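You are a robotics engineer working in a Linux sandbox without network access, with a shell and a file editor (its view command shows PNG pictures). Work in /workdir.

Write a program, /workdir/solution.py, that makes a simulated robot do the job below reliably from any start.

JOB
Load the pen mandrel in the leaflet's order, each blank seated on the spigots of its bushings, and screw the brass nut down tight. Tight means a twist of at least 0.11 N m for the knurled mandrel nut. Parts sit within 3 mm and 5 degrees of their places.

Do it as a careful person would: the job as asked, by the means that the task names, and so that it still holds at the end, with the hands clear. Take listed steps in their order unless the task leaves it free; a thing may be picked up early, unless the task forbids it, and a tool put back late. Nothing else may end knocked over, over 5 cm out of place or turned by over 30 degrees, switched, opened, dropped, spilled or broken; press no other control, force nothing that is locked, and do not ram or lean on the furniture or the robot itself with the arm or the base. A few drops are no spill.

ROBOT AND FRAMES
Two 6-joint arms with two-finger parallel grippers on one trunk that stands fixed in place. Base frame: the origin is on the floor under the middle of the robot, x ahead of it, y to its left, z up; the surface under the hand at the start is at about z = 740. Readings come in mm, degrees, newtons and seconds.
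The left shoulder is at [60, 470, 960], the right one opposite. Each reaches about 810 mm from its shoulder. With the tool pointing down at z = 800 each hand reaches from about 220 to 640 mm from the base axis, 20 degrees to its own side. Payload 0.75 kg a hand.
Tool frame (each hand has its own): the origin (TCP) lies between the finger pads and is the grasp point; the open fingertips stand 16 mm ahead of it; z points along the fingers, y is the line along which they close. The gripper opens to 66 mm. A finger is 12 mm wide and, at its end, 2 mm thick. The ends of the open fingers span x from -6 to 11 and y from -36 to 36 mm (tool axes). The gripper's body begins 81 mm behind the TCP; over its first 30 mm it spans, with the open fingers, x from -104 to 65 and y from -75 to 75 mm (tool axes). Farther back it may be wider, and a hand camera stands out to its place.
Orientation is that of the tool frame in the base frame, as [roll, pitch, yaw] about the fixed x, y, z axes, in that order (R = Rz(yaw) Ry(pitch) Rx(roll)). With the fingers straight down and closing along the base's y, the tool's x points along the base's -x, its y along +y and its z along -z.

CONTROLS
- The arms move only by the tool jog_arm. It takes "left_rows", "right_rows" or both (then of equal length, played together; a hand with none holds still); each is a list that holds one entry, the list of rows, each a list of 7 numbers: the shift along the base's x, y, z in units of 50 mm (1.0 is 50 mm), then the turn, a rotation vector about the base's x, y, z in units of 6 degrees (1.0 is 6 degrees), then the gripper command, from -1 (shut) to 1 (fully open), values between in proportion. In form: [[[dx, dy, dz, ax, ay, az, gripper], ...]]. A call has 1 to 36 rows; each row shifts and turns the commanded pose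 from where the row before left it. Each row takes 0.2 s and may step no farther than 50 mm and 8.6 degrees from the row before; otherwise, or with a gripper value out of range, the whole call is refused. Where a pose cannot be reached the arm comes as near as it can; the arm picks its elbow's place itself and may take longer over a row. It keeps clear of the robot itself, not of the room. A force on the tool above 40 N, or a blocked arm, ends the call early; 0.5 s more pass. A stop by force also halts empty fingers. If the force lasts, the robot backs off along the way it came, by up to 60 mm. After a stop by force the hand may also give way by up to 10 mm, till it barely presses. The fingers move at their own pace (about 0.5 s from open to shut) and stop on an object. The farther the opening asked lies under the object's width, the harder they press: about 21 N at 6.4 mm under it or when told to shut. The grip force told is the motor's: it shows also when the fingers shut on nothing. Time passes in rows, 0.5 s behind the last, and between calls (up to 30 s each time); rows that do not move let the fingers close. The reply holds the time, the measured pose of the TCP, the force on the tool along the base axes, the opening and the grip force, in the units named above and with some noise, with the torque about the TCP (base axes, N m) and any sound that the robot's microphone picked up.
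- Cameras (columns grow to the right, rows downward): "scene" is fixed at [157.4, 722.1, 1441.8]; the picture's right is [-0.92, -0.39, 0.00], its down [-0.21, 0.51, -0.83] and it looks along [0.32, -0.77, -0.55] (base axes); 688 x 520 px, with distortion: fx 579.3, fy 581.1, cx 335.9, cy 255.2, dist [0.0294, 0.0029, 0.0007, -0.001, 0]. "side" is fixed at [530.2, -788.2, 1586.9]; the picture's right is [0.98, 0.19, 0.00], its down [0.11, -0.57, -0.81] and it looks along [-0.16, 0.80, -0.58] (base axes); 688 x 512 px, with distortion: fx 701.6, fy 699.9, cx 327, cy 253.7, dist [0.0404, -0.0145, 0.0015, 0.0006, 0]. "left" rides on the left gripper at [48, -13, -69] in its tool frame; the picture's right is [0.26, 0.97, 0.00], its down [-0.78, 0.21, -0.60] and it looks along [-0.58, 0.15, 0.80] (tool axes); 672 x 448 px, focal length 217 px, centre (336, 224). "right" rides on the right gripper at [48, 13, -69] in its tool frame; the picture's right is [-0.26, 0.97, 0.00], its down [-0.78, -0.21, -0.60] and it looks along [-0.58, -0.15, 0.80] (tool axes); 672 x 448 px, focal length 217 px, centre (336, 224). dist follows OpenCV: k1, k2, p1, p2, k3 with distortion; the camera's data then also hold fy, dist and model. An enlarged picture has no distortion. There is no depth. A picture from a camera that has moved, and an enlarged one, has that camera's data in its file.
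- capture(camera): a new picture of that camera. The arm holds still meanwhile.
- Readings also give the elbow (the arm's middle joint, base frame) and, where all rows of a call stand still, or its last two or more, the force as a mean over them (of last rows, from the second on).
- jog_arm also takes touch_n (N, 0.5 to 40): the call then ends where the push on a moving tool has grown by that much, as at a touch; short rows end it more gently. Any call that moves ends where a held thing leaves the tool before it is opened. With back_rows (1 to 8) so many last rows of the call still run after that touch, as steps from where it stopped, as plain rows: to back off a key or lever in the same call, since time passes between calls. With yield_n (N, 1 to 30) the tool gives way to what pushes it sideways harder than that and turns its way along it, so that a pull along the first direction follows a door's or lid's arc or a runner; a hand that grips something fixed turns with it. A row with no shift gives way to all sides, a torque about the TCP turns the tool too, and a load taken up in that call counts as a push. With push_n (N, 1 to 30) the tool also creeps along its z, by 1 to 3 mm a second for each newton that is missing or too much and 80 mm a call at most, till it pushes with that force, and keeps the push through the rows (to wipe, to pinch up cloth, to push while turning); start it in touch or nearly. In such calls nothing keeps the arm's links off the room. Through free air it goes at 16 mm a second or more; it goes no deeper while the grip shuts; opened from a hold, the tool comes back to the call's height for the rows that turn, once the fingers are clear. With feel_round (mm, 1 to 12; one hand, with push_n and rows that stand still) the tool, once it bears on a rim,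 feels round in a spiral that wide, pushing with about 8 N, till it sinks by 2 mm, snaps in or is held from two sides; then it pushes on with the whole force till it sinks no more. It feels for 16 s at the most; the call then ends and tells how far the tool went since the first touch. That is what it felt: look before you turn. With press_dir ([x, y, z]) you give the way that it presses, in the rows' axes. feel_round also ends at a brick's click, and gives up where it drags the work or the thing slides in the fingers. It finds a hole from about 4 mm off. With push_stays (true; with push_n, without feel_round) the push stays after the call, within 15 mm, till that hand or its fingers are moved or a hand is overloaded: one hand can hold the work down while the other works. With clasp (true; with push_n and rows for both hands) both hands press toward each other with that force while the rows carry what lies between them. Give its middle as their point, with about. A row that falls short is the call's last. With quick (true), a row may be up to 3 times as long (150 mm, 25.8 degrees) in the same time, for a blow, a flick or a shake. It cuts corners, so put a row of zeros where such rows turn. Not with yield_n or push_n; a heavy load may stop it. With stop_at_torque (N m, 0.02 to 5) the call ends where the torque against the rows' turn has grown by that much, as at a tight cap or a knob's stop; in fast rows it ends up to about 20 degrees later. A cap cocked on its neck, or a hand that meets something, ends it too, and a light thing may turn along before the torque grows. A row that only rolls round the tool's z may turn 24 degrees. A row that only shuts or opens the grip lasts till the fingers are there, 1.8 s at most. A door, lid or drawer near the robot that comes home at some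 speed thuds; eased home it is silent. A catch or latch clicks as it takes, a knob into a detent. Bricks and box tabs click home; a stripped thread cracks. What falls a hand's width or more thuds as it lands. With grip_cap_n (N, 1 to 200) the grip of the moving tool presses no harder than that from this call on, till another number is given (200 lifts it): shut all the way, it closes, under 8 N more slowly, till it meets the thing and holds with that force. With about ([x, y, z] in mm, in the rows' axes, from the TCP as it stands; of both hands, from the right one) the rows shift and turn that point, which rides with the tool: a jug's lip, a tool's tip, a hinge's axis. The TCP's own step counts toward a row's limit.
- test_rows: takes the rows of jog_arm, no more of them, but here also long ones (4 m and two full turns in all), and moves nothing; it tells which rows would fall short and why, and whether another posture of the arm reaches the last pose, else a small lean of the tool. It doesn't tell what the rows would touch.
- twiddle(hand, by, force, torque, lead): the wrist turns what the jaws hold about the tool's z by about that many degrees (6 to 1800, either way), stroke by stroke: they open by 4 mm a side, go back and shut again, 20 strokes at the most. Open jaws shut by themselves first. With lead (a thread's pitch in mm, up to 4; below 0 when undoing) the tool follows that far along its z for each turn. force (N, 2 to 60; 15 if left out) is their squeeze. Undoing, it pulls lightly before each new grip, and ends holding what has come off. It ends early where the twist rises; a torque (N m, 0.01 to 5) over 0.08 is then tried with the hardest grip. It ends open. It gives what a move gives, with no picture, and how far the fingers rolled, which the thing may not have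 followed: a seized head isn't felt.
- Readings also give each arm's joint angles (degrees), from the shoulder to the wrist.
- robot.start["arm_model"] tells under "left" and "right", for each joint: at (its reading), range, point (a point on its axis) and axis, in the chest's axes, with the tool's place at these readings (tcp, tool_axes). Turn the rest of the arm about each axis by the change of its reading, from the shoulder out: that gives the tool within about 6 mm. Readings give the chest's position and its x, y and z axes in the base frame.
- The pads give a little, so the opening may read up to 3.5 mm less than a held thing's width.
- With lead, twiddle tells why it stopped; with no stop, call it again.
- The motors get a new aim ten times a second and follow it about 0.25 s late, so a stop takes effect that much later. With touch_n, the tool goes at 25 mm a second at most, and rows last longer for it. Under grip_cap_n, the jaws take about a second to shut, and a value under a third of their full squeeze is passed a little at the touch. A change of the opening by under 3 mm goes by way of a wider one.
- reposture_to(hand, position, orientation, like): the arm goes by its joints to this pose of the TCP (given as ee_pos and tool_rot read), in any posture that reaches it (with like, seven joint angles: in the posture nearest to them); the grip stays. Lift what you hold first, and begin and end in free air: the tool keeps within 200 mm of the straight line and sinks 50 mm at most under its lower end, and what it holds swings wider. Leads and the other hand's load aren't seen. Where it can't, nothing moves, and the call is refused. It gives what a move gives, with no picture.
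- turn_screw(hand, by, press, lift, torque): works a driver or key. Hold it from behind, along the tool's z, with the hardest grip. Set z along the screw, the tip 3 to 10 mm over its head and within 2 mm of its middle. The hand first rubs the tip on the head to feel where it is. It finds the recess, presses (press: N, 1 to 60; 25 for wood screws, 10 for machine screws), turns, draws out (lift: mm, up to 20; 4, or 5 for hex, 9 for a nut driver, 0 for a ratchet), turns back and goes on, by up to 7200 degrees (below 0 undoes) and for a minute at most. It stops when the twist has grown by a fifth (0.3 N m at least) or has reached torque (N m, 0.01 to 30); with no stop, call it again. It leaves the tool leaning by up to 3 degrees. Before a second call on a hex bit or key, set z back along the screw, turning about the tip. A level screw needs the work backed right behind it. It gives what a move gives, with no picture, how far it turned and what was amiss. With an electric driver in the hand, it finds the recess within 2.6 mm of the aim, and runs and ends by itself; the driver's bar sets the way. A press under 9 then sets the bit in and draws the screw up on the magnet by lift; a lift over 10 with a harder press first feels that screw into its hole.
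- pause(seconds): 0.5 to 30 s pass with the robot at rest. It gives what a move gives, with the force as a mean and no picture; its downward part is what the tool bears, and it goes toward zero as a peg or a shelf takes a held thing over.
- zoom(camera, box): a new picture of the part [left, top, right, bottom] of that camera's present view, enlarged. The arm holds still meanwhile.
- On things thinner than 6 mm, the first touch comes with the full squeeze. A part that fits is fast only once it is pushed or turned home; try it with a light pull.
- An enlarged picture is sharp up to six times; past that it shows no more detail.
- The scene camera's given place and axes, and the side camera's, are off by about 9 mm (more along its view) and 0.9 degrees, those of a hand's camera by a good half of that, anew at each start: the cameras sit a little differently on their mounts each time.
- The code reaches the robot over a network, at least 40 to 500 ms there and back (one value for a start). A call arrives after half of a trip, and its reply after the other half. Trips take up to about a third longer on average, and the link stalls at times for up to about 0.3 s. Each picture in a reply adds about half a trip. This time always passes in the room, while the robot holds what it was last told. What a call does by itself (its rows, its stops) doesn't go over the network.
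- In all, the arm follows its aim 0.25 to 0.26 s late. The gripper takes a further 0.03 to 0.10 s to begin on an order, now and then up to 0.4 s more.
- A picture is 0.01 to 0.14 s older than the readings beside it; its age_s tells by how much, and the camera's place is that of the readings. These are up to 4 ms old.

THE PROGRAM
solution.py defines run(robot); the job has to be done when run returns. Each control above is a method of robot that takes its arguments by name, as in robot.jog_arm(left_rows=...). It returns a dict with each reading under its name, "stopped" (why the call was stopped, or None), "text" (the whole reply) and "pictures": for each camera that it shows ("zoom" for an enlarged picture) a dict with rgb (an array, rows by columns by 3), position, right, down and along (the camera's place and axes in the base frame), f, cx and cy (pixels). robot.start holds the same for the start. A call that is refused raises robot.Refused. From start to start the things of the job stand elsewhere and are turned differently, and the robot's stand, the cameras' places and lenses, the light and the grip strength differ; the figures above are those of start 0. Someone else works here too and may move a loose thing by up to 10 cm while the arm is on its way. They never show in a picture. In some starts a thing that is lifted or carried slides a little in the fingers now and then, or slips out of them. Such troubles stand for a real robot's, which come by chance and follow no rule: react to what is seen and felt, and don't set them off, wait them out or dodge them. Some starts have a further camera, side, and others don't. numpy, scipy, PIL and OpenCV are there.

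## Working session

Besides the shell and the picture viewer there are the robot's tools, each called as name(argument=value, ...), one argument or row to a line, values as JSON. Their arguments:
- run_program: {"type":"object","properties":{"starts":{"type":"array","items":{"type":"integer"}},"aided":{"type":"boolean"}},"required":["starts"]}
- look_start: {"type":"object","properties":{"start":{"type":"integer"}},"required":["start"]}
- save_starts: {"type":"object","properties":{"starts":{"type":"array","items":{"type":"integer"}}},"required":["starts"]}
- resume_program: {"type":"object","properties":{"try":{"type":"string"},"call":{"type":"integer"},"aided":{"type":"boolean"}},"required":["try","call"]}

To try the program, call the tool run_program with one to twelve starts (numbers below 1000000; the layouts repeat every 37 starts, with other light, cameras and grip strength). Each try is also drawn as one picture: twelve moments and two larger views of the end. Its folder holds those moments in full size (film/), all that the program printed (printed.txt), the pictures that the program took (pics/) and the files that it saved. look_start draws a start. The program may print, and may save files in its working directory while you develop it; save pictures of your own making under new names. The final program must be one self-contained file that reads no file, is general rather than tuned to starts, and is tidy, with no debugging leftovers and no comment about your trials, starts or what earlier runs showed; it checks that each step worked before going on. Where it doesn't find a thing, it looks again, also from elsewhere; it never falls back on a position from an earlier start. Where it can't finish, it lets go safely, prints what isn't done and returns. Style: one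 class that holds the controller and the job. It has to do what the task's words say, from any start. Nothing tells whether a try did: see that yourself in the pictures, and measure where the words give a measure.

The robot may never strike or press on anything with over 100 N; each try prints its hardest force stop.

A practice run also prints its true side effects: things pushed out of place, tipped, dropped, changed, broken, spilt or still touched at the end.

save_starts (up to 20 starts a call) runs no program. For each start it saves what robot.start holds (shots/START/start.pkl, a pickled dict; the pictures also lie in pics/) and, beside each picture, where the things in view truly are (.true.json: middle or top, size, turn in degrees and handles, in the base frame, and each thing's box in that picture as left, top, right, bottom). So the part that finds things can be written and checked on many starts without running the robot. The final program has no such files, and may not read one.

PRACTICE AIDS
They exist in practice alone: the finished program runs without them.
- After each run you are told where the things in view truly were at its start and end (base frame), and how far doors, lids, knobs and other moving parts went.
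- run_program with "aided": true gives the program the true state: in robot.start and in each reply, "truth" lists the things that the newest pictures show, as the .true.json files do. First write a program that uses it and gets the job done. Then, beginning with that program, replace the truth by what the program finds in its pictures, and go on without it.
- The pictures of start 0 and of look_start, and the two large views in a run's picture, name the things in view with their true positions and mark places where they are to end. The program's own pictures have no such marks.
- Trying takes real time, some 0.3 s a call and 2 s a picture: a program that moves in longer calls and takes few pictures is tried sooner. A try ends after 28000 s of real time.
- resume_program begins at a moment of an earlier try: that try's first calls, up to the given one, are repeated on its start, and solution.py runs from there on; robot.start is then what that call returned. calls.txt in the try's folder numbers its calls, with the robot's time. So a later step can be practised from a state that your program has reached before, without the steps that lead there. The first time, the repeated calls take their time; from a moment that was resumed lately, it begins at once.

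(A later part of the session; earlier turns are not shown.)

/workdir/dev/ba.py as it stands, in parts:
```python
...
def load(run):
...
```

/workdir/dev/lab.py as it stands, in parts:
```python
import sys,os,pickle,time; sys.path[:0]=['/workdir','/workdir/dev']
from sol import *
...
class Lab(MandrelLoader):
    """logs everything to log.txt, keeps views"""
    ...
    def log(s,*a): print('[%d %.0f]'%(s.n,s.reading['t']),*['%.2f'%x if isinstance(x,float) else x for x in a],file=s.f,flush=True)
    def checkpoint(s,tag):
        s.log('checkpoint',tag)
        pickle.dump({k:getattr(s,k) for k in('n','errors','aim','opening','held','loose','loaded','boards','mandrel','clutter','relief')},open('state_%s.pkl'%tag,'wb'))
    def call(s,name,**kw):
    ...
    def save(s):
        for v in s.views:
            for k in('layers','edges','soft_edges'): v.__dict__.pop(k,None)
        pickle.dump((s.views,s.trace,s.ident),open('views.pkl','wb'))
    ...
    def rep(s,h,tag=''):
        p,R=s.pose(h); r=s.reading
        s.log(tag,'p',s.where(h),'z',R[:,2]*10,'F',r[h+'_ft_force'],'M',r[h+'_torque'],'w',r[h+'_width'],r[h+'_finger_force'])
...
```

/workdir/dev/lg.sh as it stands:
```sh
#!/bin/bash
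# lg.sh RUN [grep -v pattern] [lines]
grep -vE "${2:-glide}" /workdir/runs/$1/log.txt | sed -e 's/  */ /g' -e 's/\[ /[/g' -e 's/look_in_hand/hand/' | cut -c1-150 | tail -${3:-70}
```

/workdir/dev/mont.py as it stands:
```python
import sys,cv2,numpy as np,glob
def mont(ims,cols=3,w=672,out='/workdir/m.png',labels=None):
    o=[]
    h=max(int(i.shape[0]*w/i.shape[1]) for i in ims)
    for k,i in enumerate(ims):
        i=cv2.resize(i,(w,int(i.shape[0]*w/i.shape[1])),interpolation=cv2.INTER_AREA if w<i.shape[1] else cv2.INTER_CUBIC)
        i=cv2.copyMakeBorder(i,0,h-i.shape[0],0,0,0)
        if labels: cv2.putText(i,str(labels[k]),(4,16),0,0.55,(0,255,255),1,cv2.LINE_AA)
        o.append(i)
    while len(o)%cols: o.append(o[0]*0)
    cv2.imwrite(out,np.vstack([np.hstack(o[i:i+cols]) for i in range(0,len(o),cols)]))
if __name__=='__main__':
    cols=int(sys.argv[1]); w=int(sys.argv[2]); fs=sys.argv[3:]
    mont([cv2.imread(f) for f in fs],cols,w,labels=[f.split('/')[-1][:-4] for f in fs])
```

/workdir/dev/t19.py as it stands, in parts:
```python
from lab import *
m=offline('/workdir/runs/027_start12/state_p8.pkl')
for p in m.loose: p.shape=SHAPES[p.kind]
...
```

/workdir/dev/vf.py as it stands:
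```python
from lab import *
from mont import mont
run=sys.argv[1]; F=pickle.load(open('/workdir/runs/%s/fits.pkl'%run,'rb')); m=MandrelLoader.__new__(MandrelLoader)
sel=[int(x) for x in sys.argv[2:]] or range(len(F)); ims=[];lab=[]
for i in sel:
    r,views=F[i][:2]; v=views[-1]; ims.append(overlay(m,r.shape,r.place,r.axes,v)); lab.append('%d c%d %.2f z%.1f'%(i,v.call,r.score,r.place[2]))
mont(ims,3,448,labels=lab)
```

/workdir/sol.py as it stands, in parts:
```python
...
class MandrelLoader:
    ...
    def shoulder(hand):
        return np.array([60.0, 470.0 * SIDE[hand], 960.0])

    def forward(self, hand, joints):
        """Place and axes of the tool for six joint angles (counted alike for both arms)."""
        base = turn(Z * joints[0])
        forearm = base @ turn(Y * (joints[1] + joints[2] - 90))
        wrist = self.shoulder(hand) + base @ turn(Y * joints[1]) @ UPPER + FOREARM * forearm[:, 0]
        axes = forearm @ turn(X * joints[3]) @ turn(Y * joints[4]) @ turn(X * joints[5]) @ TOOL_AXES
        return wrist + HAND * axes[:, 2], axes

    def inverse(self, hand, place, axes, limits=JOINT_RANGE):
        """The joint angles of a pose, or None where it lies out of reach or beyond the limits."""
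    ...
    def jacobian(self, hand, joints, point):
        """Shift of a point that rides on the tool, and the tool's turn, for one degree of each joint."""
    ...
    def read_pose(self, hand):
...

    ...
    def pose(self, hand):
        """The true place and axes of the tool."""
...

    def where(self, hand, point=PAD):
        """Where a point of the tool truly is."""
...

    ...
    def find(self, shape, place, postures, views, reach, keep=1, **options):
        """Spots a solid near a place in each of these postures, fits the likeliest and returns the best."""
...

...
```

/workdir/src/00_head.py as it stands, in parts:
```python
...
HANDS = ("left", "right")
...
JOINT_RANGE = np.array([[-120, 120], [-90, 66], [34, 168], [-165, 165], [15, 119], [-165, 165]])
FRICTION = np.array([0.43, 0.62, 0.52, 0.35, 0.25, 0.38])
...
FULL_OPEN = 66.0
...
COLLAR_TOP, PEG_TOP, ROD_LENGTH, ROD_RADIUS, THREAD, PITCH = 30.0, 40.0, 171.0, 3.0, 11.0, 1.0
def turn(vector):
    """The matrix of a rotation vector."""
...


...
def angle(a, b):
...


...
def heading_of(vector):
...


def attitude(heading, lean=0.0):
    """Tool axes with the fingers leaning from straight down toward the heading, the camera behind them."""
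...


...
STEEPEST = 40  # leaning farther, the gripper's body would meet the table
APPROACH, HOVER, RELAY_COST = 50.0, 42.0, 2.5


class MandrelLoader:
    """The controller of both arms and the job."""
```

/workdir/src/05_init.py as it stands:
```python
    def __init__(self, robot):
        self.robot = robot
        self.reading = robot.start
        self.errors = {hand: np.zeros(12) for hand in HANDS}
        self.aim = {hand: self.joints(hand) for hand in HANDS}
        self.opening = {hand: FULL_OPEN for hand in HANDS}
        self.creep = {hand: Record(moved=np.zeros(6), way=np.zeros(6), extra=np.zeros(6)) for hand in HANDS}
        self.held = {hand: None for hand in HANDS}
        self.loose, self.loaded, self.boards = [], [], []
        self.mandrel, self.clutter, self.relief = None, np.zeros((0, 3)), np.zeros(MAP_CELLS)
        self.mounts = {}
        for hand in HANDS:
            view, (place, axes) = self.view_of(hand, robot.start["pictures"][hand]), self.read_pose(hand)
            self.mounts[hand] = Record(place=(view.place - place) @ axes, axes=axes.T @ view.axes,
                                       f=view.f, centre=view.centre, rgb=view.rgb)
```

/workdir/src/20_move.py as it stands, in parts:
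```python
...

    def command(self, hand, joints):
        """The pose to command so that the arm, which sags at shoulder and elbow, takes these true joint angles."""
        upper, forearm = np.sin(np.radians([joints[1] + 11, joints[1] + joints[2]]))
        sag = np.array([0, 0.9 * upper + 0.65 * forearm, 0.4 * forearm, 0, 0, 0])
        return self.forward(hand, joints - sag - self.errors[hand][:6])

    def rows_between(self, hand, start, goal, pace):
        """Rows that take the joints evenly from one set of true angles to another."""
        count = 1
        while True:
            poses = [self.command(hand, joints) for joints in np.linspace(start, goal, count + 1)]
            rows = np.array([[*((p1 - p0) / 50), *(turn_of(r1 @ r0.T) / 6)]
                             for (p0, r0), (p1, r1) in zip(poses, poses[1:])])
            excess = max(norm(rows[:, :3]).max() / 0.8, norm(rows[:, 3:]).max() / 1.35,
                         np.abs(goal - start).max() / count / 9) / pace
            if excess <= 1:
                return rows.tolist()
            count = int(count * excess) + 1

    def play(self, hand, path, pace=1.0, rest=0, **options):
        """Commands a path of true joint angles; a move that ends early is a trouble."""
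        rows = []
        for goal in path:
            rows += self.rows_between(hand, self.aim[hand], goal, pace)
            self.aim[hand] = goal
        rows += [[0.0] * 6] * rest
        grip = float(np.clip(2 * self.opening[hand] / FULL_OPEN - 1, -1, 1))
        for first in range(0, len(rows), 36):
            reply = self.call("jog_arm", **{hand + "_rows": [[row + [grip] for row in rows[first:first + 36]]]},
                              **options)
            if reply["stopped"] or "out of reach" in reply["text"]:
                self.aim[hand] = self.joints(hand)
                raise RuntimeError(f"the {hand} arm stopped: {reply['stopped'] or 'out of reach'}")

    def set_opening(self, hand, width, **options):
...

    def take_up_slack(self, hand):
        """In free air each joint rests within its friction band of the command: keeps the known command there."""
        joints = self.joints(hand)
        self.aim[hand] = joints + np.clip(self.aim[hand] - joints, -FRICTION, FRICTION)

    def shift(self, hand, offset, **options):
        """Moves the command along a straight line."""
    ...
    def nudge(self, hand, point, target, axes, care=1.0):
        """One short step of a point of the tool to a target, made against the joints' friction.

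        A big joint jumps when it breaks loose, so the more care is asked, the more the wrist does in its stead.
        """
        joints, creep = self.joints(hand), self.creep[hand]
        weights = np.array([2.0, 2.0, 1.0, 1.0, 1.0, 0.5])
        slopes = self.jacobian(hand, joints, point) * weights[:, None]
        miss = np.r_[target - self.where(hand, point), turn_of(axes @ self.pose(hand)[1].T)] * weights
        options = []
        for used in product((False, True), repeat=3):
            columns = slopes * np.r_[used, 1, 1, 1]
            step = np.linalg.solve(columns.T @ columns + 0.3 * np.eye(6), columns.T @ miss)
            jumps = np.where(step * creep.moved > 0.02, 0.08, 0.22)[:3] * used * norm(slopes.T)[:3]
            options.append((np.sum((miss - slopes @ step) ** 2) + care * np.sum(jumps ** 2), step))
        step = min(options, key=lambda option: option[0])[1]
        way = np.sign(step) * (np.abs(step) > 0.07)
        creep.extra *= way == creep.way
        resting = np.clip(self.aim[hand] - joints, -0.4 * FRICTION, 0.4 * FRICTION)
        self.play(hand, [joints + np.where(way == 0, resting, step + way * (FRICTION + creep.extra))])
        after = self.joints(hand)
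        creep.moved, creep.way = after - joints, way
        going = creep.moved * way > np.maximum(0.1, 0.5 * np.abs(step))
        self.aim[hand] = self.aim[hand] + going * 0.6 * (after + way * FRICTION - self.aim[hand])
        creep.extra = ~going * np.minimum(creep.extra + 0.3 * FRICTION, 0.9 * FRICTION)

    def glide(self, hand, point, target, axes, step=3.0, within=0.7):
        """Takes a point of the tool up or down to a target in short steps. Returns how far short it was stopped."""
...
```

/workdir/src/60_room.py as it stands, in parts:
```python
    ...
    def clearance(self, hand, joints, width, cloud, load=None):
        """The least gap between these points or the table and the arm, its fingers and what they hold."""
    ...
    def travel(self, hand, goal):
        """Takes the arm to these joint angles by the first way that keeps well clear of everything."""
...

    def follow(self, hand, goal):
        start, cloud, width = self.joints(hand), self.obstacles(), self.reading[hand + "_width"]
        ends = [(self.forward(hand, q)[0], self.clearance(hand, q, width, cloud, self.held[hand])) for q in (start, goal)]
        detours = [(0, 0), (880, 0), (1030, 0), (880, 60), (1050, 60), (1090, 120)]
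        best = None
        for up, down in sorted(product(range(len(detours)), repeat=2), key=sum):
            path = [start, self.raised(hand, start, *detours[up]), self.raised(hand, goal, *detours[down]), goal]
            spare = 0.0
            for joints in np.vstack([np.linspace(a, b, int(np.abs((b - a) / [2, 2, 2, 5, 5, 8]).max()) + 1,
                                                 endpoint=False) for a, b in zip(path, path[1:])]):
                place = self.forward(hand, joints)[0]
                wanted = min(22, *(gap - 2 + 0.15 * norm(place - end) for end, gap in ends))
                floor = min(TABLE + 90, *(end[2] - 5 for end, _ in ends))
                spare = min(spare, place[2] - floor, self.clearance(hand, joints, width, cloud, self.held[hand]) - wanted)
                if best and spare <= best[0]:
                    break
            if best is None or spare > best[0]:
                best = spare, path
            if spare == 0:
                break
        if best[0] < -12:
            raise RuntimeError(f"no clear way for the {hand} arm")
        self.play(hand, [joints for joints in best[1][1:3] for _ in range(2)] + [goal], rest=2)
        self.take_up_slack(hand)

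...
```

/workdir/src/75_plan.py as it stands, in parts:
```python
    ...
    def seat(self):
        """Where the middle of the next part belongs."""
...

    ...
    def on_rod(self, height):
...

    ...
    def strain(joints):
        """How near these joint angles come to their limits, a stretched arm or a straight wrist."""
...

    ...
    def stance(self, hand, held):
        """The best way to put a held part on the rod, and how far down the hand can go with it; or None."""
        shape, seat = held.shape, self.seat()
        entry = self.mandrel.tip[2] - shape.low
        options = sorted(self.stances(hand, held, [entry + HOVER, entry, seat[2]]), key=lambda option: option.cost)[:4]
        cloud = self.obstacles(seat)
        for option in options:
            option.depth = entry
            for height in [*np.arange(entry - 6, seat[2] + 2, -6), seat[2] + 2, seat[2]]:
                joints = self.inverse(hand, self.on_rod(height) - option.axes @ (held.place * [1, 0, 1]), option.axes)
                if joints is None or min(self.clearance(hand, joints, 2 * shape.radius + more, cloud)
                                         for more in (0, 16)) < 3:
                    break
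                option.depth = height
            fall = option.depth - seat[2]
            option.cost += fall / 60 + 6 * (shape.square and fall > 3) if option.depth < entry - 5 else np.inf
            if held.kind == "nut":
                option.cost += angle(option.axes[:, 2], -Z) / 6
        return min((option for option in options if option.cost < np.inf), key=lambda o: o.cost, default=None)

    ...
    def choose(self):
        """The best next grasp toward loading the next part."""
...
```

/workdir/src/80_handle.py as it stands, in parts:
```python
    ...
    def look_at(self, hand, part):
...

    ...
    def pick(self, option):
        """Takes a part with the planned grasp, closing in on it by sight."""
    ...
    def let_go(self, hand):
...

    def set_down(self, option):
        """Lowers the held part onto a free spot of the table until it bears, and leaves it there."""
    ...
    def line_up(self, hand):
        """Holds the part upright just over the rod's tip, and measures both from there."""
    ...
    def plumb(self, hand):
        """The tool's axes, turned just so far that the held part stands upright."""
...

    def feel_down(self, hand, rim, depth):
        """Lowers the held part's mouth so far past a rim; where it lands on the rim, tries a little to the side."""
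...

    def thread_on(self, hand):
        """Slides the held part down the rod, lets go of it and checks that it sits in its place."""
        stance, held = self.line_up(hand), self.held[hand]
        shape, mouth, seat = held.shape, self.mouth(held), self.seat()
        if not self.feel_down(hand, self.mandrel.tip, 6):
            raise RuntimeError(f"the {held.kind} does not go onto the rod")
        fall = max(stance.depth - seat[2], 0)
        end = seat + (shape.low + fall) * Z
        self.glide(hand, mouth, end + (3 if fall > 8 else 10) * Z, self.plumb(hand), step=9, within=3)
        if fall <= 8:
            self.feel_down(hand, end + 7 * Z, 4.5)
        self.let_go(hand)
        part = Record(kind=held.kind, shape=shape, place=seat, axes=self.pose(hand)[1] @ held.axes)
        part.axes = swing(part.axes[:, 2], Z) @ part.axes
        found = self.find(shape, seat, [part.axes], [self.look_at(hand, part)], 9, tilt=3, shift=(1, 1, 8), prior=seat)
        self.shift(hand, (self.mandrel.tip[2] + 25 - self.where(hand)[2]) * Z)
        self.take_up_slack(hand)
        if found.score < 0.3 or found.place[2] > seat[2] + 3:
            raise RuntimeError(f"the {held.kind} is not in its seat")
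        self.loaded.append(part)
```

```bash
cd /workdir; dev/lg.sh 030_start12 xxx 50
```

```text
[797 856] [397.5 118.5 946.4]
[798 861] orbit -140 turned 142 nut [-0.5 -1. -1. ] lag [0.1 0.5 0.9 0.1 -1.3 0.5] F [-9.3, 9.9, 3.6] M [-0.27, -0.13, 0.08] 22.30
[800 870] orbit 280 turned -283 nut [-2.4 -2.1 -6.7] lag [0.4 0.3 -1. -0.3 1. -0.2] F [-5.6, 6.7, -0.6] M [-0.05, -0.03, -0.1] 38.20
[803 881] orbit -280 turned 283 nut [0. -1.2 -7.6] lag [0.1 0.1 -0.6 0.1 0.6 0.9] F [-8.3, 7.2, -0.1] M [-0.18, -0.07, 0.07] 22.40
[805 890] orbit 280 turned -283 nut [-3.7 -3.4 -7.8] lag [0.6 0.3 -1. -0.5 0.9 0.1] F [-6.5, 5.6, -1.4] M [0.06, -0.01, -0.1] 38.10
[808 900] orbit -280 turned 283 nut [1.5 -1. -9.3] lag [-0.1 0. -0.6 0.1 0.7 0.8] F [-4.0, 4.7, 0.2] M [0.05, -0.01, 0.09] 22.60
[810 909] orbit 280 turned -283 nut [-4.9 -3.6 -8.7] lag [0.7 0.4 -1.1 -0.7 0.8 -0. ] F [-5.4, 5.3, -1.8] M [-0.04, -0.03, -0.06] 37.80
[813 921] orbit -280 turned 283 nut [1.4 -1. -10. ] lag [-0.1 0. -0.5 0.1 0.3 0.6] F [-5.9, 5.6, 0.3] M [-0.29, -0.03, 0.13] 22.20
[815 930] orbit 280 turned -283 nut [-5. -3.2 -10.1] lag [0.7 0.5 -1.4 -0.8 1.1 -0.1] F [-6.4, 6.7, -1.9] M [-0.07, -0.07, -0.08] 38.10
[818 941] orbit -280 turned 283 nut [0.6 -1.4 -11.2] lag [-0. -0. -0.5 0.3 0.2 0.3] F [-7.1, 6.1, 0.0] M [-0.15, -0.1, 0.06] 22.30
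[820 950] orbit 280 turned -283 nut [-5.2 -2.9 -10. ] lag [0.7 0.7 -1.4 -0.7 1. -0.2] F [-7.1, 7.6, -1.0] M [-0.03, -0.06, -0.07] 38.20
[823 961] orbit -280 turned 283 nut [0.2 -1.3 -11.3] lag [0. 0.2 -0.7 0.2 0.4 0.7] F [-4.9, 3.6, 0.1] M [0.02, 0.07, 0.12] 22.00
[825 970] orbit 280 turned -283 nut [-4.8 -4. -11.2] lag [0.7 0.4 -1.1 -0.7 0.9 -0.1] F [-6.5, 6.1, -2.1] M [-0.07, -0.07, -0.08] 38.00
[828 980] orbit -280 turned 283 nut [1.4 -1.2 -12.7] lag [-0. 0.1 -0.6 0.1 0.5 0.4] F [-6.4, 6.5, 0.1] M [-0.1, -0.01, 0.12] 22.10
[830 989] orbit 280 turned -283 nut [-4.3 -3.3 -12.1] lag [0.6 0.6 -1.3 -0.7 1.2 -0.2] F [-5.2, 5.5, -2.1] M [-0.02, -0.02, -0.07] 38.20
[833 1001] orbit -280 turned 283 nut [1.1 -1.1 -13.1] lag [-0.1 -0. -0.4 0.2 0.2 0.4] F [-6.5, 6.1, 1.4] M [-0.24, -0.04, 0.1] 22.00
[835 1010] orbit 280 turned -283 nut [-4.8 -3.4 -13.3] lag [0.7 0.5 -1.3 -0.7 1.1 -0.2] F [-6.3, 6.1, -1.7] M [0.0, -0.09, -0.11] 38.30
[838 1020] jog_arm ['stopped in row 22 (left hand): the torque grew by the amount asked; the commanded pose is now the measured one']
[838 1020] orbit -280 turned 162 nut [-0.7 1.3 -14.2] lag [0. 0. 0. 0. 0. 0.] F [0.5, -0.5, 0.7] M [0.03, 0.0, -0.24] 22.10
[838 1020] checkpoint snug
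[839 1021] orbit -1.50 turned 1 nut [-0.7 1.3 -14.2] lag [0. 0. -0. -0. 0. 1.1] F [0.7, -0.1, 0.4] M [0.04, -0.03, 0.15] 22.10
[840 1022] orbit -1.50 turned 2 nut [-0.8 1.4 -14.2] lag [0. 0.1 -0.1 -0. 0.1 1.1] F [0.8, -0.4, 0.5] M [0.12, 0.01, 0.21] 22.10
[841 1023] orbit -1.50 turned 1 nut [-0.9 1.6 -14.2] lag [0. 0.1 -0.1 -0.1 0. 1.2] F [-4.3, 2.7, 0.8] M [-0.1, -0.14, 0.25] 22.10
[842 1025] orbit -1.50 turned 2 nut [-0.7 1.6 -14.2] lag [0. 0.1 -0.1 -0. 0.1 1. ] F [-0.3, -0.7, 0.4] M [0.09, 0.08, 0.23] 22.10
[843 1026] orbit -1.50 turned 1 nut [-0.8 1.6 -14.2] lag [0. 0.1 -0.2 -0.1 0.2 1.5] F [-2.5, 1.7, -0.3] M [-0.15, 0.18, 0.28] 22.10
[844 1027] orbit -1.50 turned 2 nut [-0.7 1.7 -14.2] lag [-0. 0.1 -0.2 0. 0.2 1.4] F [-0.3, 0.1, 0.6] M [0.03, 0.05, 0.22] 22.10
[845 1028] orbit -1.50 turned 1 nut [-0.7 1.9 -14.3] lag [0. 0.2 -0.4 -0.1 0.3 1.7] F [-2.3, 1.7, 0.2] M [-0.09, 0.09, 0.27] 22.10
[846 1030] orbit -1.50 turned 2 nut [-0.7 2.1 -14.3] lag [0.1 0.2 -0.3 -0.2 0.2 1.3] F [-5.1, 4.4, -0.4] M [-0.05, -0.21, 0.29] 22.20
[847 1031] orbit -5 turned 5 nut [-0.6 2.6 -14.2] lag [0.1 0.2 -0.4 -0.3 0.2 1.4] F [-2.6, 0.5, -0.1] M [0.12, 0.03, 0.32] 22.20
[848 1032] orbit -5 turned 5 nut [-0.5 3.5 -14.3] lag [-0. 0.4 -0.7 -0.2 0.4 1.2] F [-4.0, 3.2, 0.3] M [0.03, -0.06, 0.24] 22.90
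[849 1033] orbit -5 turned 5 nut [-0. 4.5 -14.3] lag [-0.1 0.2 -0.3 -0.5 -0.1 1.2] F [-4.7, 5.0, 0.4] M [0.07, -0.13, 0.21] 22.50
[850 1035] orbit -5 turned 5 nut [0.4 5.3 -14.2] lag [-0.1 0.3 -0.5 -0.6 -0.1 1.1] F [-5.9, 6.4, -0.3] M [0.02, -0.18, 0.17] 22.00
[851 1036] orbit -5 turned 5 nut [0.7 6.2 -14.2] lag [-0.2 0.4 -0.5 -0.7 -0.1 1.4] F [-6.8, 7.5, -0.5] M [-0.03, -0.14, 0.24] 22.40
[852 1037] orbit -5 turned 5 nut [1.4 6.9 -14.4] lag [-0.3 0.5 -0.9 -0.6 0.3 1.1] F [-4.7, 5.8, 0.2] M [0.04, -0.22, 0.19] 21.50
```

```bash
cd /workdir
python3 - <<'E'
p='src/05_init.py'; s=open(p).read()
s=s.replace("        self.opening =","        self.trim = {hand: np.zeros(6) for hand in HANDS}\n        self.opening =")
open(p,'w').write(s)
p='src/20_move.py'; s=open(p).read()
i=s.index('    def command('); j=s.index('    def rows_between')
s=s[:i]+'''    def sag(self, hand, joints):
        """How far the joints hang past their command."""
        upper, forearm = np.sin(np.radians([joints[1] + 11, joints[1] + joints[2]]))
        return self.trim[hand] + [0, 0.9 * upper + 0.65 * forearm, 0.4 * forearm, 0, 0, 0]

    def command(self, hand, joints):
        """The pose to command for these true joint angles."""
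        return self.forward(hand, joints - self.sag(hand, joints) - self.errors[hand][:6])

    def retrim(self, hand, change):
        """Takes note that the standing command means joint angles that differ so much from those assumed."""
        self.trim[hand], self.aim[hand] = self.trim[hand] + change, self.aim[hand] + change

'''+s[j:]
s=s.replace('''        """Commands a path of true joint angles; a move that ends early is a trouble."""''','''        """Commands a path of true joint angles. Tells whether a torque ended it; any other stop is a trouble."""''')
s=s.replace('''                self.aim[hand] = self.joints(hand)
                raise RuntimeError(f"the {hand} arm stopped: {reply['stopped'] or 'out of reach'}")
''','''                self.aim[hand] = self.joints(hand) + self.sag(hand, self.joints(hand))
                if "torque grew" in reply["text"]:
                    return True
                raise RuntimeError(f"the {hand} arm stopped: {reply['stopped'] or 'out of reach'}")
        return False
''')
s=s.replace('''        joints = self.joints(hand)
        self.aim[hand] = joints + np.clip(self.aim[hand] - joints, -FRICTION, FRICTION)
''','''        lag = self.aim[hand] - self.joints(hand)
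        self.retrim(hand, np.clip(lag, -FRICTION, FRICTION) - lag)
''')
s=s.replace("self.aim[hand] = self.aim[hand] + going * 0.6 * (after + way * FRICTION - self.aim[hand])","self.retrim(hand, going * 0.6 * (after + way * FRICTION - self.aim[hand]))")
open(p,'w').write(s)
p='src/60_room.py'; s=open(p).read()
s=s.replace("        self.play(hand, [joints for joints in best[1][1:3]","        self.retrim(hand, -self.trim[hand])\n        self.play(hand, [joints for joints in best[1][1:3]")
open(p,'w').write(s)
p='src/00_head.py'; s=open(p).read()
s=s.replace("APPROACH, HOVER, RELAY_COST = 50.0, 42.0, 2.5","APPROACH, HOVER, RELAY_COST = 50.0, 42.0, 2.5\nNUT_GRIP, TIGHT = 10.5, 0.13  # the TCP's height over the nut's middle; the torque to reach, in N m")
open(p,'w').write(s)
p='src/75_plan.py'; s=open(p).read()
s=s.replace("option.cost += angle(option.axes[:, 2], -Z) / 6","option.cost += angle(option.axes[:, 2], -Z) / 20")
open(p,'w').write(s)
open('src/85_nut.py','w').write('''
    # ---------------------------------------------------------------- the nut

    def orbit(self, hand, centre, place, axes, way, limit=330):
        """The joint angles, five degrees apart, as far as the tool can go round an upright axis from a pose."""
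        path = [self.inverse(hand, place, axes, JOINT_RANGE + [-4, 4])]
        while path[0] is not None and 5 * len(path) <= limit:
            about = turn(Z * way * 5 * len(path))
            joints = self.inverse(hand, centre + about @ (place - centre), about @ axes)
            if (joints is None or np.abs(joints - path[-1]).max() > 14
                    or self.strain(joints) > max(0.5, self.strain(path[-1]))
                    or self.clearance(hand, joints, FULL_OPEN, self.clutter) < 15):
                break
            path.append(joints)
        return path[1:]

    def start_nut(self, hand):
        """Sets the nut on the rod's end and gives it its first turn."""
        self.line_up(hand)
        held, tip = self.held[hand], self.mandrel.tip
        mouth, axes = self.mouth(held), self.plumb(hand)
        beside = tip + 4.5 * axes[:, 1]
        self.glide(hand, mouth, beside + 3 * Z, axes, within=0.9)
        self.glide(hand, mouth, beside - 6 * Z, axes, step=2, within=2)
        rim = self.on_rod(np.clip(self.where(hand, mouth)[2], tip[2] - 1.5, tip[2] + 2))
        self.glide(hand, mouth, self.where(hand, mouth) + 3 * Z, axes, within=2)
        if not self.feel_down(hand, rim, 1.8):
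            raise RuntimeError("the nut does not go onto the rod")
        self.glide(hand, mouth, self.where(hand, mouth) - 5 * Z, axes, step=2, within=2)
        for way, limit in ((1, 40), (-1, 330)):
            place, axes = self.pose(hand)
            path = self.orbit(hand, self.where(hand, mouth), place - 2 * Z, axes, way, limit)
            self.play(hand, path, stop_at_torque=TIGHT)
        nut = Record(kind=held.kind, shape=held.shape, place=self.where(hand, held.place), axes=UPRIGHT)
        self.let_go(hand)
        self.withdraw(hand)
        return nut

    def sweep(self, nut):
        """The hand, and the tool's axes at the start of a stroke, with which the nut is turned best."""
        options, place = [], nut.place + NUT_GRIP * Z
        for hand, lean in product(HANDS, range(0, 41, 8)):
            axes = attitude(heading_of(place - self.shoulder(hand)), lean)
            back, forth = (5 * len(self.orbit(hand, place, place + 4 * Z, axes, way, 150)) for way in (1, -1))
            options.append(((back + forth) * (1 - lean / 80), hand, turn(Z * max(back - 5, 0)) @ axes))
        merit, hand, axes = max(options, key=lambda option: option[0])
        if merit < 15:
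            raise RuntimeError("neither hand can turn the nut")
        return hand, axes

    def see_nut(self, hand, nut):
        found = self.find(nut.shape, nut.place, [UPRIGHT], [self.look_at(hand, nut)], 8,
                          tilt=3, shift=4, prior=nut.place)
        if found.score < 0.35:
            raise RuntimeError("the nut is not on the rod")
        nut.place = found.place

    def stroke(self, hand, nut, start):
        """Grips the nut, turns it as far as the arm or the torque allows and goes back. Tells how far it turned."""
        self.see_nut(hand, nut)
        self.glide(hand, np.zeros(3), nut.place + NUT_GRIP * Z, start, within=1.3)
        if abs(self.set_opening(hand, 0) - 2 * nut.shape.radius + 1) > 2.5:
            raise RuntimeError("the fingers did not close on the nut")
        place, axes = self.pose(hand)
        path = self.orbit(hand, nut.place, place - 1.5 * Z, axes, -1)
        tight = self.play(hand, path, stop_at_torque=TIGHT)
        turned = -heading_of((self.pose(hand)[1] @ axes.T @ turn(Z * 10))[:, 0]) % 360 + 10
        if tight:
            self.play(hand, self.orbit(hand, nut.place, *self.pose(hand), -1, 10), pace=0.25)
        self.set_opening(hand, 2 * nut.shape.radius + 20)
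        self.take_up_slack(hand)
        self.play(hand, path[:int(turned / 5) + 1][::-1] + [self.inverse(hand, place, axes, JOINT_RANGE + [-4, 4])])
        self.take_up_slack(hand)
        return turned, tight

    def screw_down(self, nut):
        """Runs the nut down until two fresh grips in a row meet the torque at once, and checks that it is home."""
        hand, start = self.sweep(nut)
        self.opening[hand] = 2 * nut.shape.radius + 20
        self.travel(hand, self.inverse(hand, self.on_rod(nut.place[2] + NUT_GRIP + 30), start, JOINT_RANGE + [-8, 8]))
        total, firm = 0, 0
        while firm < 2:
            if total > 360 * THREAD / PITCH:
                raise RuntimeError("the nut turns without getting tight")
            turned, tight = self.stroke(hand, nut, start)
            total, firm = total + max(turned, 60), (firm + 1) * (tight and turned < 35)
        self.see_nut(hand, nut)
        self.withdraw(hand)
        if nut.place[2] > self.seat()[2] + 3:
            raise RuntimeError("the nut binds before it is down")
        self.loaded.append(nut)
''')
p='src/80_handle.py'; s=open(p).read()
s=s.replace('''        self.shift(hand, (self.mandrel.tip[2] + 25 - self.where(hand)[2]) * Z)
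        self.take_up_slack(hand)
''','''        self.withdraw(hand)
''')
s=s.replace('''    def thread_on(''','''    def withdraw(self, hand):
        """Lifts the open fingers clear of the rod."""
        self.take_up_slack(hand)
        self.shift(hand, (self.mandrel.tip[2] + 32 - self.where(hand)[2]) * Z)
        self.take_up_slack(hand)

    def thread_on(''')
open(p,'w').write(s)
p='dev/lab.py'; s=open(p).read()
s=s.replace("'aim','opening'","'aim','trim','opening'")
s+='''
def _stroke(s,h,nut,start):
    r=MandrelLoader.stroke(s,h,nut,start); s.log('  stroke',h,float(r[0]),r[1],'nut',nut.place,'trim',s.trim[h],'back',s.pose(h)[0]-nut.place); return r
Lab.stroke=_stroke
'''
open(p,'w').write(s)
E
python3 build.py
cat > solution.py <<'E'
import sys; sys.path.insert(0,'/workdir/dev')
from lab import *
def run(robot):
    m=Lab(robot,'/workdir/runs/027_start12/state_p8.pkl')
    try:
        while True:
            o=m.choose(); m.log('PLAN',o.hand,o.heading,o.lean,float(o.cost),bool(o.spot))
            m.pick(o); m.rep(o.hand,'picked')
            if not o.spot: break
            m.set_down(o.spot); m.checkpoint('relay')
        nut=m.start_nut(o.hand); m.checkpoint('started'); m.log(nut.place)
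        HANDS_=HANDS
        import sol; sol.HANDS=('right',); sw=m.sweep(nut); sol.HANDS=HANDS_; m.sweep=lambda n:sw; m.log(sw[0],angle(sw[1][:,2],-Z))
        m.screw_down(nut); m.checkpoint('done')
    except RuntimeError as e: m.log('TROUBLE',e)
    finally: m.save()
E
```

```text
(no output)
```

resume_program(
  try="027_start12",
  call=682,
)

```text
start 12: the program ran to its end; ended at 847 s after 115 calls; force stops 0; side effects: pm nut is still touched; picture: runs/031_start12/film.png
truly, at the start (base frame, mm): black spacer middle [237.0, 337.0, 747.0], turned 49.0 degrees; end bushing middle [440.0, 340.0, 749.0], turned 84.0 degrees; purple pen blank middle [420.0, 39.0, 766.0], turned -43.0 degrees; middle bushing middle [344.0, 54.0, 752.0], turned -23.0 degrees; yellow pen blank middle [328.0, 208.0, 762.0], turned 137.0 degrees; end bushing middle [407.0, -30.0, 767.0], turned -90.0 degrees; black spacer middle [346.0, -78.0, 747.0], turned -5.0 degrees; nylon washer middle [311.0, -30.0, 768.0], turned -90.0 degrees; knurled mandrel nut middle [403.0, -112.0, 748.0], turned -109.0 degrees; maple peg middle [273.0, -203.0, 784.0], turned -90.0 degrees; maple peg middle [328.0, -203.0, 784.0], turned -90.0 degrees; maple peg middle [383.0, -203.0, 784.0], turned -90.0 degrees; right peg board middle [383.0, -30.0, 760.0], turned -90.0 degrees; left peg board middle [383.0, 270.0, 760.0], turned -90.0 degrees; maple peg middle [273.0, -257.0, 784.0], turned -90.0 degrees; maple peg middle [328.0, -257.0, 784.0], turned -90.0 degrees
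truly, at the end (base frame, mm): black spacer middle [398.0, 120.0, 777.0], turned 76.0 degrees; end bushing middle [398.0, 120.0, 793.0], turned 63.0 degrees; purple pen blank middle [398.0, 120.0, 821.0], turned -91.0 degrees; middle bushing middle [398.0, 120.0, 852.0], turned -76.0 degrees; yellow pen blank middle [398.0, 120.0, 880.0], turned -1.0 degrees; end bushing middle [398.0, 120.0, 904.0], turned -90.0 degrees; black spacer middle [398.0, 120.0, 920.0], turned 44.0 degrees; nylon washer middle [398.0, 120.0, 929.0], turned -129.0 degrees; knurled mandrel nut middle [398.0, 120.0, 946.0], turned -104.0 degrees; left peg board middle [383.0, 270.0, 760.0], turned -90.0 degrees; right peg board middle [384.0, -27.0, 760.0], turned -89.0 degrees; leaflet middle [660.0, 169.0, 873.0], turned -89.0 degrees; maple peg middle [383.0, -203.0, 784.0], turned -90.0 degrees; star knob middle [383.0, 485.0, 753.0], turned -90.0 degrees; amber pressure plate middle [263.0, 540.0, 745.0], turned -90.0 degrees; maple peg middle [328.0, -203.0, 784.0], turned -90.0 degrees
```

```bash
cd /workdir; dev/lg.sh 031_start12 'xxx' 500 | head -32;  dev/lg.sh 031_start12 'glide|see_nut' 30
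```

```text
[685 729] PLAN right 345 40 2.46 False
[688 740] fit refit 1 sc 0.75 sz-0.0 d [0.4 0.6 -0. ] tilt0.2 tool [43. -4.7 61.2]
[697 748] glide 9 err [0.6 0.7 1.9] tilt0.7
[698 748] fit refit 2 sc 0.73 sz0.2 d [0.1 0.1 -0.2] tilt0.2 tool [16.7 -0.8 27.1]
[704 754] glide 6 err [-0.2 -0.8 0.7] tilt1.2
[711 761] glide 6 err [-0.4 0.5 -1.7] tilt0.8
[712 762] picked p [404.7 -113.4 800.3] z [6.2 -1.6 -7.7] F [3.2, 5.0, -5.4] M [0.09, -0.06, 0.05] w 22.70 30.00
[714 766] fit hand 1 sc 0.50 sz-0.1 d [0.3 0.8 0. ] tilt0.4 tool [3.4 0.2 13. ]
[715 766] fit line_up 1 sc 0.70 sz0.4 d [-1.2 0.8 1.4] tilt0.0 tool [35.5 2.7 60.2]
[726 777] glide 11 err [0.8 0.1 -0.7] tilt0.7
[727 777] fit line_up 2 sc 0.67 sz0.3 d [-0. -0. -0.2] tilt0.0 tool [18.3 0.7 30.4]
[728 777] fit hand 1 sc 0.56 sz0.1 d [-0.7 -0.8 -0.2] tilt0.6 tool [4.3 0.4 12.4]
[737 786] glide 9 err [0.2 -0.8 0.1] tilt1.7
[743 791] glide 6 err [0.6 0.7 5.1] tilt2.1
[747 794] glide 4 err [-0.4 -0.8 -2.9] tilt2.2
[756 802] glide 9 err [0.1 -0.3 -4.6] tilt1.6
[756 802] glide 0 err [0.1 -0.3 1.7] tilt1.6
[756 802] feel True 9 err [0.1 -0.3 -2.1] stall 0 F [-1.6, -3.6, 0.3] sight [-0.6 -0.7 0.5]
[760 806] glide 4 err [0.1 0. 4.9] tilt0.8
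[761 807] jog_arm ['stopped in row 3 (right hand): the torque grew by the amount asked; the commanded pose is now the measured one']
[764 812] checkpoint started
[764 812] [397.5 119.8 946.3]
[764 812] right 40.00
[766 816] fit see_nut 1 sc 0.77 sz0.1 d [-0.5 -0.3 0.7] tilt0.4 tool [41.6 1.7 45.9]
[785 833] glide 19 err [0.5 -0.7 -1.2] tilt0.6
[789 840] stroke right 40.47 False nut [397. 119.4 947. ] trim [0. -1.1 -0. -0.3 -0. -0.1] back [-1.9 2.5 25.1]
[790 840] fit see_nut 1 sc 0.73 sz0.0 d [-0.2 -0. -0.2] tilt0.3 tool [18.2 -2.7 17.7]
[796 846] glide 6 err [0.6 1.1 13.5] tilt0.6
[797 847] TROUBLE the fingers did not close on the nut
[685 729] PLAN right 345 40 2.46 False
[688 740] fit refit 1 sc 0.75 sz-0.0 d [0.4 0.6 -0. ] tilt0.2 tool [43. -4.7 61.2]
[698 748] fit refit 2 sc 0.73 sz0.2 d [0.1 0.1 -0.2] tilt0.2 tool [16.7 -0.8 27.1]
[712 762] picked p [404.7 -113.4 800.3] z [6.2 -1.6 -7.7] F [3.2, 5.0, -5.4] M [0.09, -0.06, 0.05] w 22.70 30.00
[714 766] fit hand 1 sc 0.50 sz-0.1 d [0.3 0.8 0. ] tilt0.4 tool [3.4 0.2 13. ]
[715 766] fit line_up 1 sc 0.70 sz0.4 d [-1.2 0.8 1.4] tilt0.0 tool [35.5 2.7 60.2]
[727 777] fit line_up 2 sc 0.67 sz0.3 d [-0. -0. -0.2] tilt0.0 tool [18.3 0.7 30.4]
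[728 777] fit hand 1 sc 0.56 sz0.1 d [-0.7 -0.8 -0.2] tilt0.6 tool [4.3 0.4 12.4]
[756 802] feel True 9 err [0.1 -0.3 -2.1] stall 0 F [-1.6, -3.6, 0.3] sight [-0.6 -0.7 0.5]
[761 807] jog_arm ['stopped in row 3 (right hand): the torque grew by the amount asked; the commanded pose is now the measured one']
[764 812] checkpoint started
[764 812] [397.5 119.8 946.3]
[764 812] right 40.00
[789 840] stroke right 40.47 False nut [397. 119.4 947. ] trim [0. -1.1 -0. -0.3 -0. -0.1] back [-1.9 2.5 25.1]
[797 847] TROUBLE the fingers did not close on the nut
```

```bash
cd /workdir/dev; python3 - <<'E' | cut -c1-200
from lab import *
V,T,_=pickle.load(open('/workdir/runs/031_start12/views.pkl','rb'))
for t in T:
    if 759<=t['n']<=766 or t['n']>=781:
        aim,q,p,F,M,w=t['right']; print(t['n'],t['name'][:3],'q',q,'lag',aim-q,'pad',p,'F',np.round(F).astype(int),'Mz',M[2],w)
E
python3 vf.py 031_start12 2 4 6 7
```

```text
759 jog q [61.1 43.6 50.6 -3.9 47.   6.1] lag [-0.   0.2  0.1 -0.1  0.4  0.6] pad [397.5 119.3 949.7] F [-3 -7  3] Mz -0.01 22.4
760 jog q [61.1 43.6 50.6 -3.9 47.1  6.3] lag [-0.   0.2  0.9 -0.1 -0.7  0.6] pad [397.6 119.3 949.7] F [-2 -2  5] Mz 0.11 22.4
761 jog q [58.9 43.7 50.6  5.7 47.  -8.7] lag [ -3.6   3.4  -5.9  14.3   7.1 -24.1] pad [397.6 119.7 949.9] F [-2 -5  1] Mz 0.07 22.2
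762 jog q [ 65.7  47.9  42.8 -22.4  56.   36.8] lag [ 0.1  0.2 -0.1 -0.1  0.2  0.7] pad [397.9 119.6 949.6] F [ -5 -13  -6] Mz 0.15 22.2
763 jog q [ 65.8  48.   42.1 -22.9  56.2  37. ] lag [-0.   0.1  0.6  0.4  0.1  0.6] pad [399.  121.1 954.2] F [ -4 -10  -2] Mz -0.05 39.3
764 jog q [ 65.8  47.9  38.1 -22.2  59.4  35.3] lag [-0.1  0.4  0.5  0.6  0.4  0.3] pad [399.3 121.5 977.4] F [ -6 -14  -3] Mz -0.03 39.3
765 jog q [ 56.7  44.2  41.2  14.5  54.8 -22.9] lag [ 0.1  1.4  0.7 -0.1 -0.1  0.2] pad [ 399.4  124.4 1000.3] F [ -8 -14  -4] Mz 0.0 43.5
781 jog q [ 56.7  46.2  42.7  14.8  54.1 -23.5] lag [ 0.2  0.1  0.1  0.1 -0.1 -0.5] pad [399.  123.7 967.5] F [ 6 10  2] Mz -0.02 43.5
782 jog q [ 56.7  46.2  43.6  15.3  53.6 -23.9] lag [ 0.1  0.1  0.2  0.3 -0.2 -0.4] pad [397.1 123.8 962.3] F [ 7 10  2] Mz -0.04 43.5
783 jog q [ 56.7  46.2  45.   15.6  52.6 -24.5] lag [ 0.1  0.1 -0.2 -0.2 -0.2  0.1] pad [396.4 122.9 954.6] F [ 8 12  2] Mz -0.05 43.5
784 jog q [ 56.7  46.3  45.5  15.6  51.4 -24.7] lag [ 0.1  0.1  0.8 -0.2 -0.5 -0.3] pad [397.9 124.3 952.1] F [ 6 11  1] Mz -0.02 43.5
785 jog q [ 56.7  46.1  46.7  15.5  50.3 -24.7] lag [ 0.1  0.2 -0.2  0.   0.4 -0.2] pad [398.7 123.4 947.3] F [ 9 12  0] Mz 0.07 43.5
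786 jog q [ 56.8  46.1  46.7  15.3  50.3 -24.7] lag [ 0.1  0.2  0.3  0.1 -0.1 -0.2] pad [398.3 123.5 947. ] F [3 5 0] Mz 0.03 23.0
787 jog q [ 65.9  49.3  40.8 -23.3  57.3  37.5] lag [-0.3 -0.2  0.6  0.7 -1.1 -0.4] pad [399.7 120.8 947. ] F [ 1  1 -4] Mz 0.03 22.3
788 jog q [ 65.9  49.3  40.8 -24.3  57.   37.7] lag [-0.3 -0.2  0.6  1.8 -0.8 -0.6] pad [402.2 120.6 948.6] F [ 2  5 -2] Mz -0.04 43.5
789 jog q [ 56.9  45.   46.4  16.4  50.  -23.9] lag [-0.1  1.1  0.2 -1.   0.4 -0.7] pad [396.2 126.9 963.3] F [ -8 -11  -1] Mz -0.1 43.5
791 jog q [ 56.8  45.1  45.9  15.7  51.1 -24.1] lag [-0.   0.1  1.3 -0.8 -0.7  0. ] pad [396.6 124.7 963.2] F [-5 -7 -1] Mz -0.03 43.5
792 jog q [ 56.8  45.7  45.3  15.5  50.7 -24.1] lag [-0.   0.3  0.8 -0.6  0.   0.4] pad [399.1 126.5 961.6] F [ -8 -10  -1] Mz 0.01 43.5
793 jog q [ 56.8  45.8  44.9  15.5  51.4 -24. ] lag [-0.   0.5  0.6 -0.7  0.4  0.5] pad [398.5 125.9 961.2] F [ -8 -11  -2] Mz -0.12 43.5
794 jog q [ 56.8  45.8  44.8  15.2  51.7 -24.4] lag [ 0.   0.3  0.9 -0.4  0.2 -0. ] pad [398.8 124.8 961.3] F [-7 -9 -2] Mz -0.09 43.5
795 jog q [ 56.8  45.8  44.8  15.7  51.8 -24.4] lag [-0.   0.2  1.2  0.  -0.4  0.5] pad [397.5 125.7 962. ] F [-5 -9 -1] Mz 0.07 43.5
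796 jog q [ 56.7  45.8  44.8  15.6  51.7 -24.5] lag [ 0.1  0.2  1.2 -0.7 -0.1  0.7] pad [398.5 125.3 962. ] F [3 4 2] Mz 0.08 43.5
797 jog q [ 56.8  45.9  44.7  15.2  51.4 -24.2] lag [-0.   0.2  1.2 -0.3  0.3  0.5] pad [399.1 126.2 962.4] F [2 6 3] Mz 0.16 20.0
```

View /workdir/m.png

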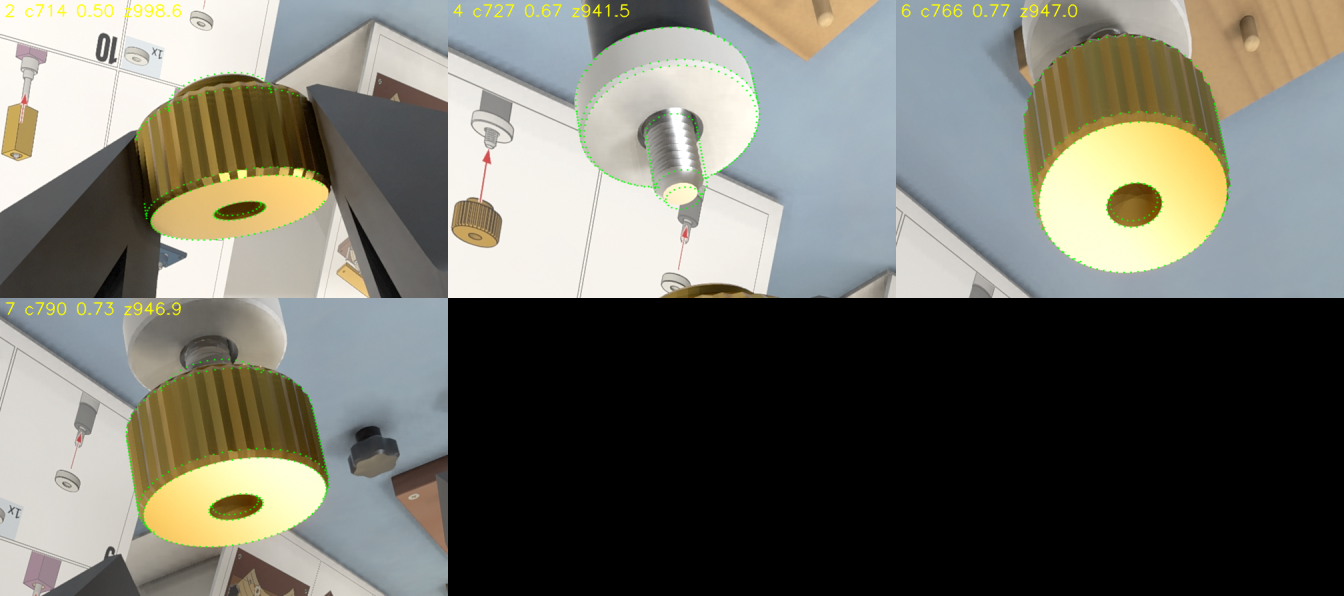

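```bash
cd /workdir; cd dev; cat > t20.py <<'E'
from lab import *
np.set_printoptions(precision=2,suppress=True)
st,R=pickle.load(open('/workdir/runs/026_start12/rows.pkl','rb'))
m=MandrelLoader.__new__(MandrelLoader); m.errors={h:np.zeros(12) for h in HANDS}; m.trim={h:np.zeros(6) for h in HANDS}
off={'left':np.array([-.89,.9,6.19]),'right':np.array([-1.25,-2.06,9.8])}
L=[];W=[];Q=[]
for h in HANDS:
    m.reading=st; p0,A0=m.read_pose(h); dp=np.zeros(3); dR=np.eye(3)
    for name,kw,r in R:
        rows=kw.get(h+'_rows')
        if rows:
            for row in rows[0]: dp=dp+50*np.array(row[:3]); dR=turn(6*np.array(row[3:6]))@dR
            m.reading=r; q=m.joints(h); c=m.inverse(h,p0+off[h]+dp,dR@attitude(0),JOINT_RANGE+[-30,30])
            J=m.jacobian(h,q,np.zeros(3)); J=np.vstack([np.degrees(J[:3])/1000,J[3:]])
            L.append(c+m.sag(h,q)-q); W.append(J.T@np.r_[r[h+'_ft_force'],r[h+'_torque']]); Q.append(q)
L,W=np.array(L),np.array(W)
for j in range(6):
    A=np.c_[W[:,j],np.ones(len(W))]; c=np.linalg.lstsq(A,L[:,j],rcond=None)[0]; print(j,c,'raw %.2f res %.2f'%(L[:,j].std(),(L[:,j]-A@c).std()),'tau std %.2f'%W[:,j].std())
print(np.c_[L[:12],W[:12]])
E
python3 t20.py | cut -c1-200
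```

```text
0 [-0.18 -0.05] raw 0.34 res 0.33 tau std 0.47
1 [ 0.31 -0.09] raw 0.57 res 0.55 tau std 0.51
2 [-0.18  0.03] raw 0.49 res 0.34 tau std 1.92
3 [-0.28 -0.07] raw 0.24 res 0.23 tau std 0.20
4 [-0.01 -0.05] raw 0.26 res 0.26 tau std 1.26
5 [-4.26  0.15] raw 0.47 res 0.33 tau std 0.08
[[ 0.38  0.39  0.46 -0.37 -0.18  0.32 -0.08 -0.93 -0.9  -0.3  -0.06 -0.03]
 [ 0.05  0.32  0.03 -0.42 -0.52  0.06 -0.78  0.75  1.84  0.29  0.95  0.06]
 [ 0.09 -0.53  0.22 -0.08 -0.23  0.42  0.13 -0.06 -1.44  0.37 -0.63  0.04]
 [-0.19  0.79 -0.6   0.33 -0.14 -0.28  1.17 -0.02  1.5  -0.19  1.21  0.11]
 [-0.39 -0.27 -0.38 -0.39  0.18 -0.42  0.49 -0.35 -2.29  0.2  -1.61  0.02]
 [ 0.14  0.77 -0.14  0.19 -0.74  0.1   0.54  0.94  2.73 -0.34  1.96 -0.1 ]
 [-0.64 -0.3   0.14 -0.07  0.05 -0.53 -0.02 -0.08 -1.71  0.18 -1.21  0.05]
 [ 0.07 -0.42  0.24 -0.09 -0.2  -0.09 -0.06 -0.16 -1.37  0.05 -0.72 -0.01]
 [-0.12  0.63 -0.43  0.    0.   -0.15  0.56  1.32  2.63 -0.27  1.48  0.02]
 [-0.41 -0.55  0.02  0.15 -0.26 -0.47 -0.09 -0.17 -1.65 -0.28 -0.65 -0.04]
 [-0.04 -0.57 -0.5  -0.07  0.14  0.15 -0.29  0.81  0.88 -0.35 -0.03 -0.04]
 [-0.43  0.33  0.04  0.02 -0.37 -0.78  0.11  0.7   2.1  -0.07  1.05  0.12]]
```

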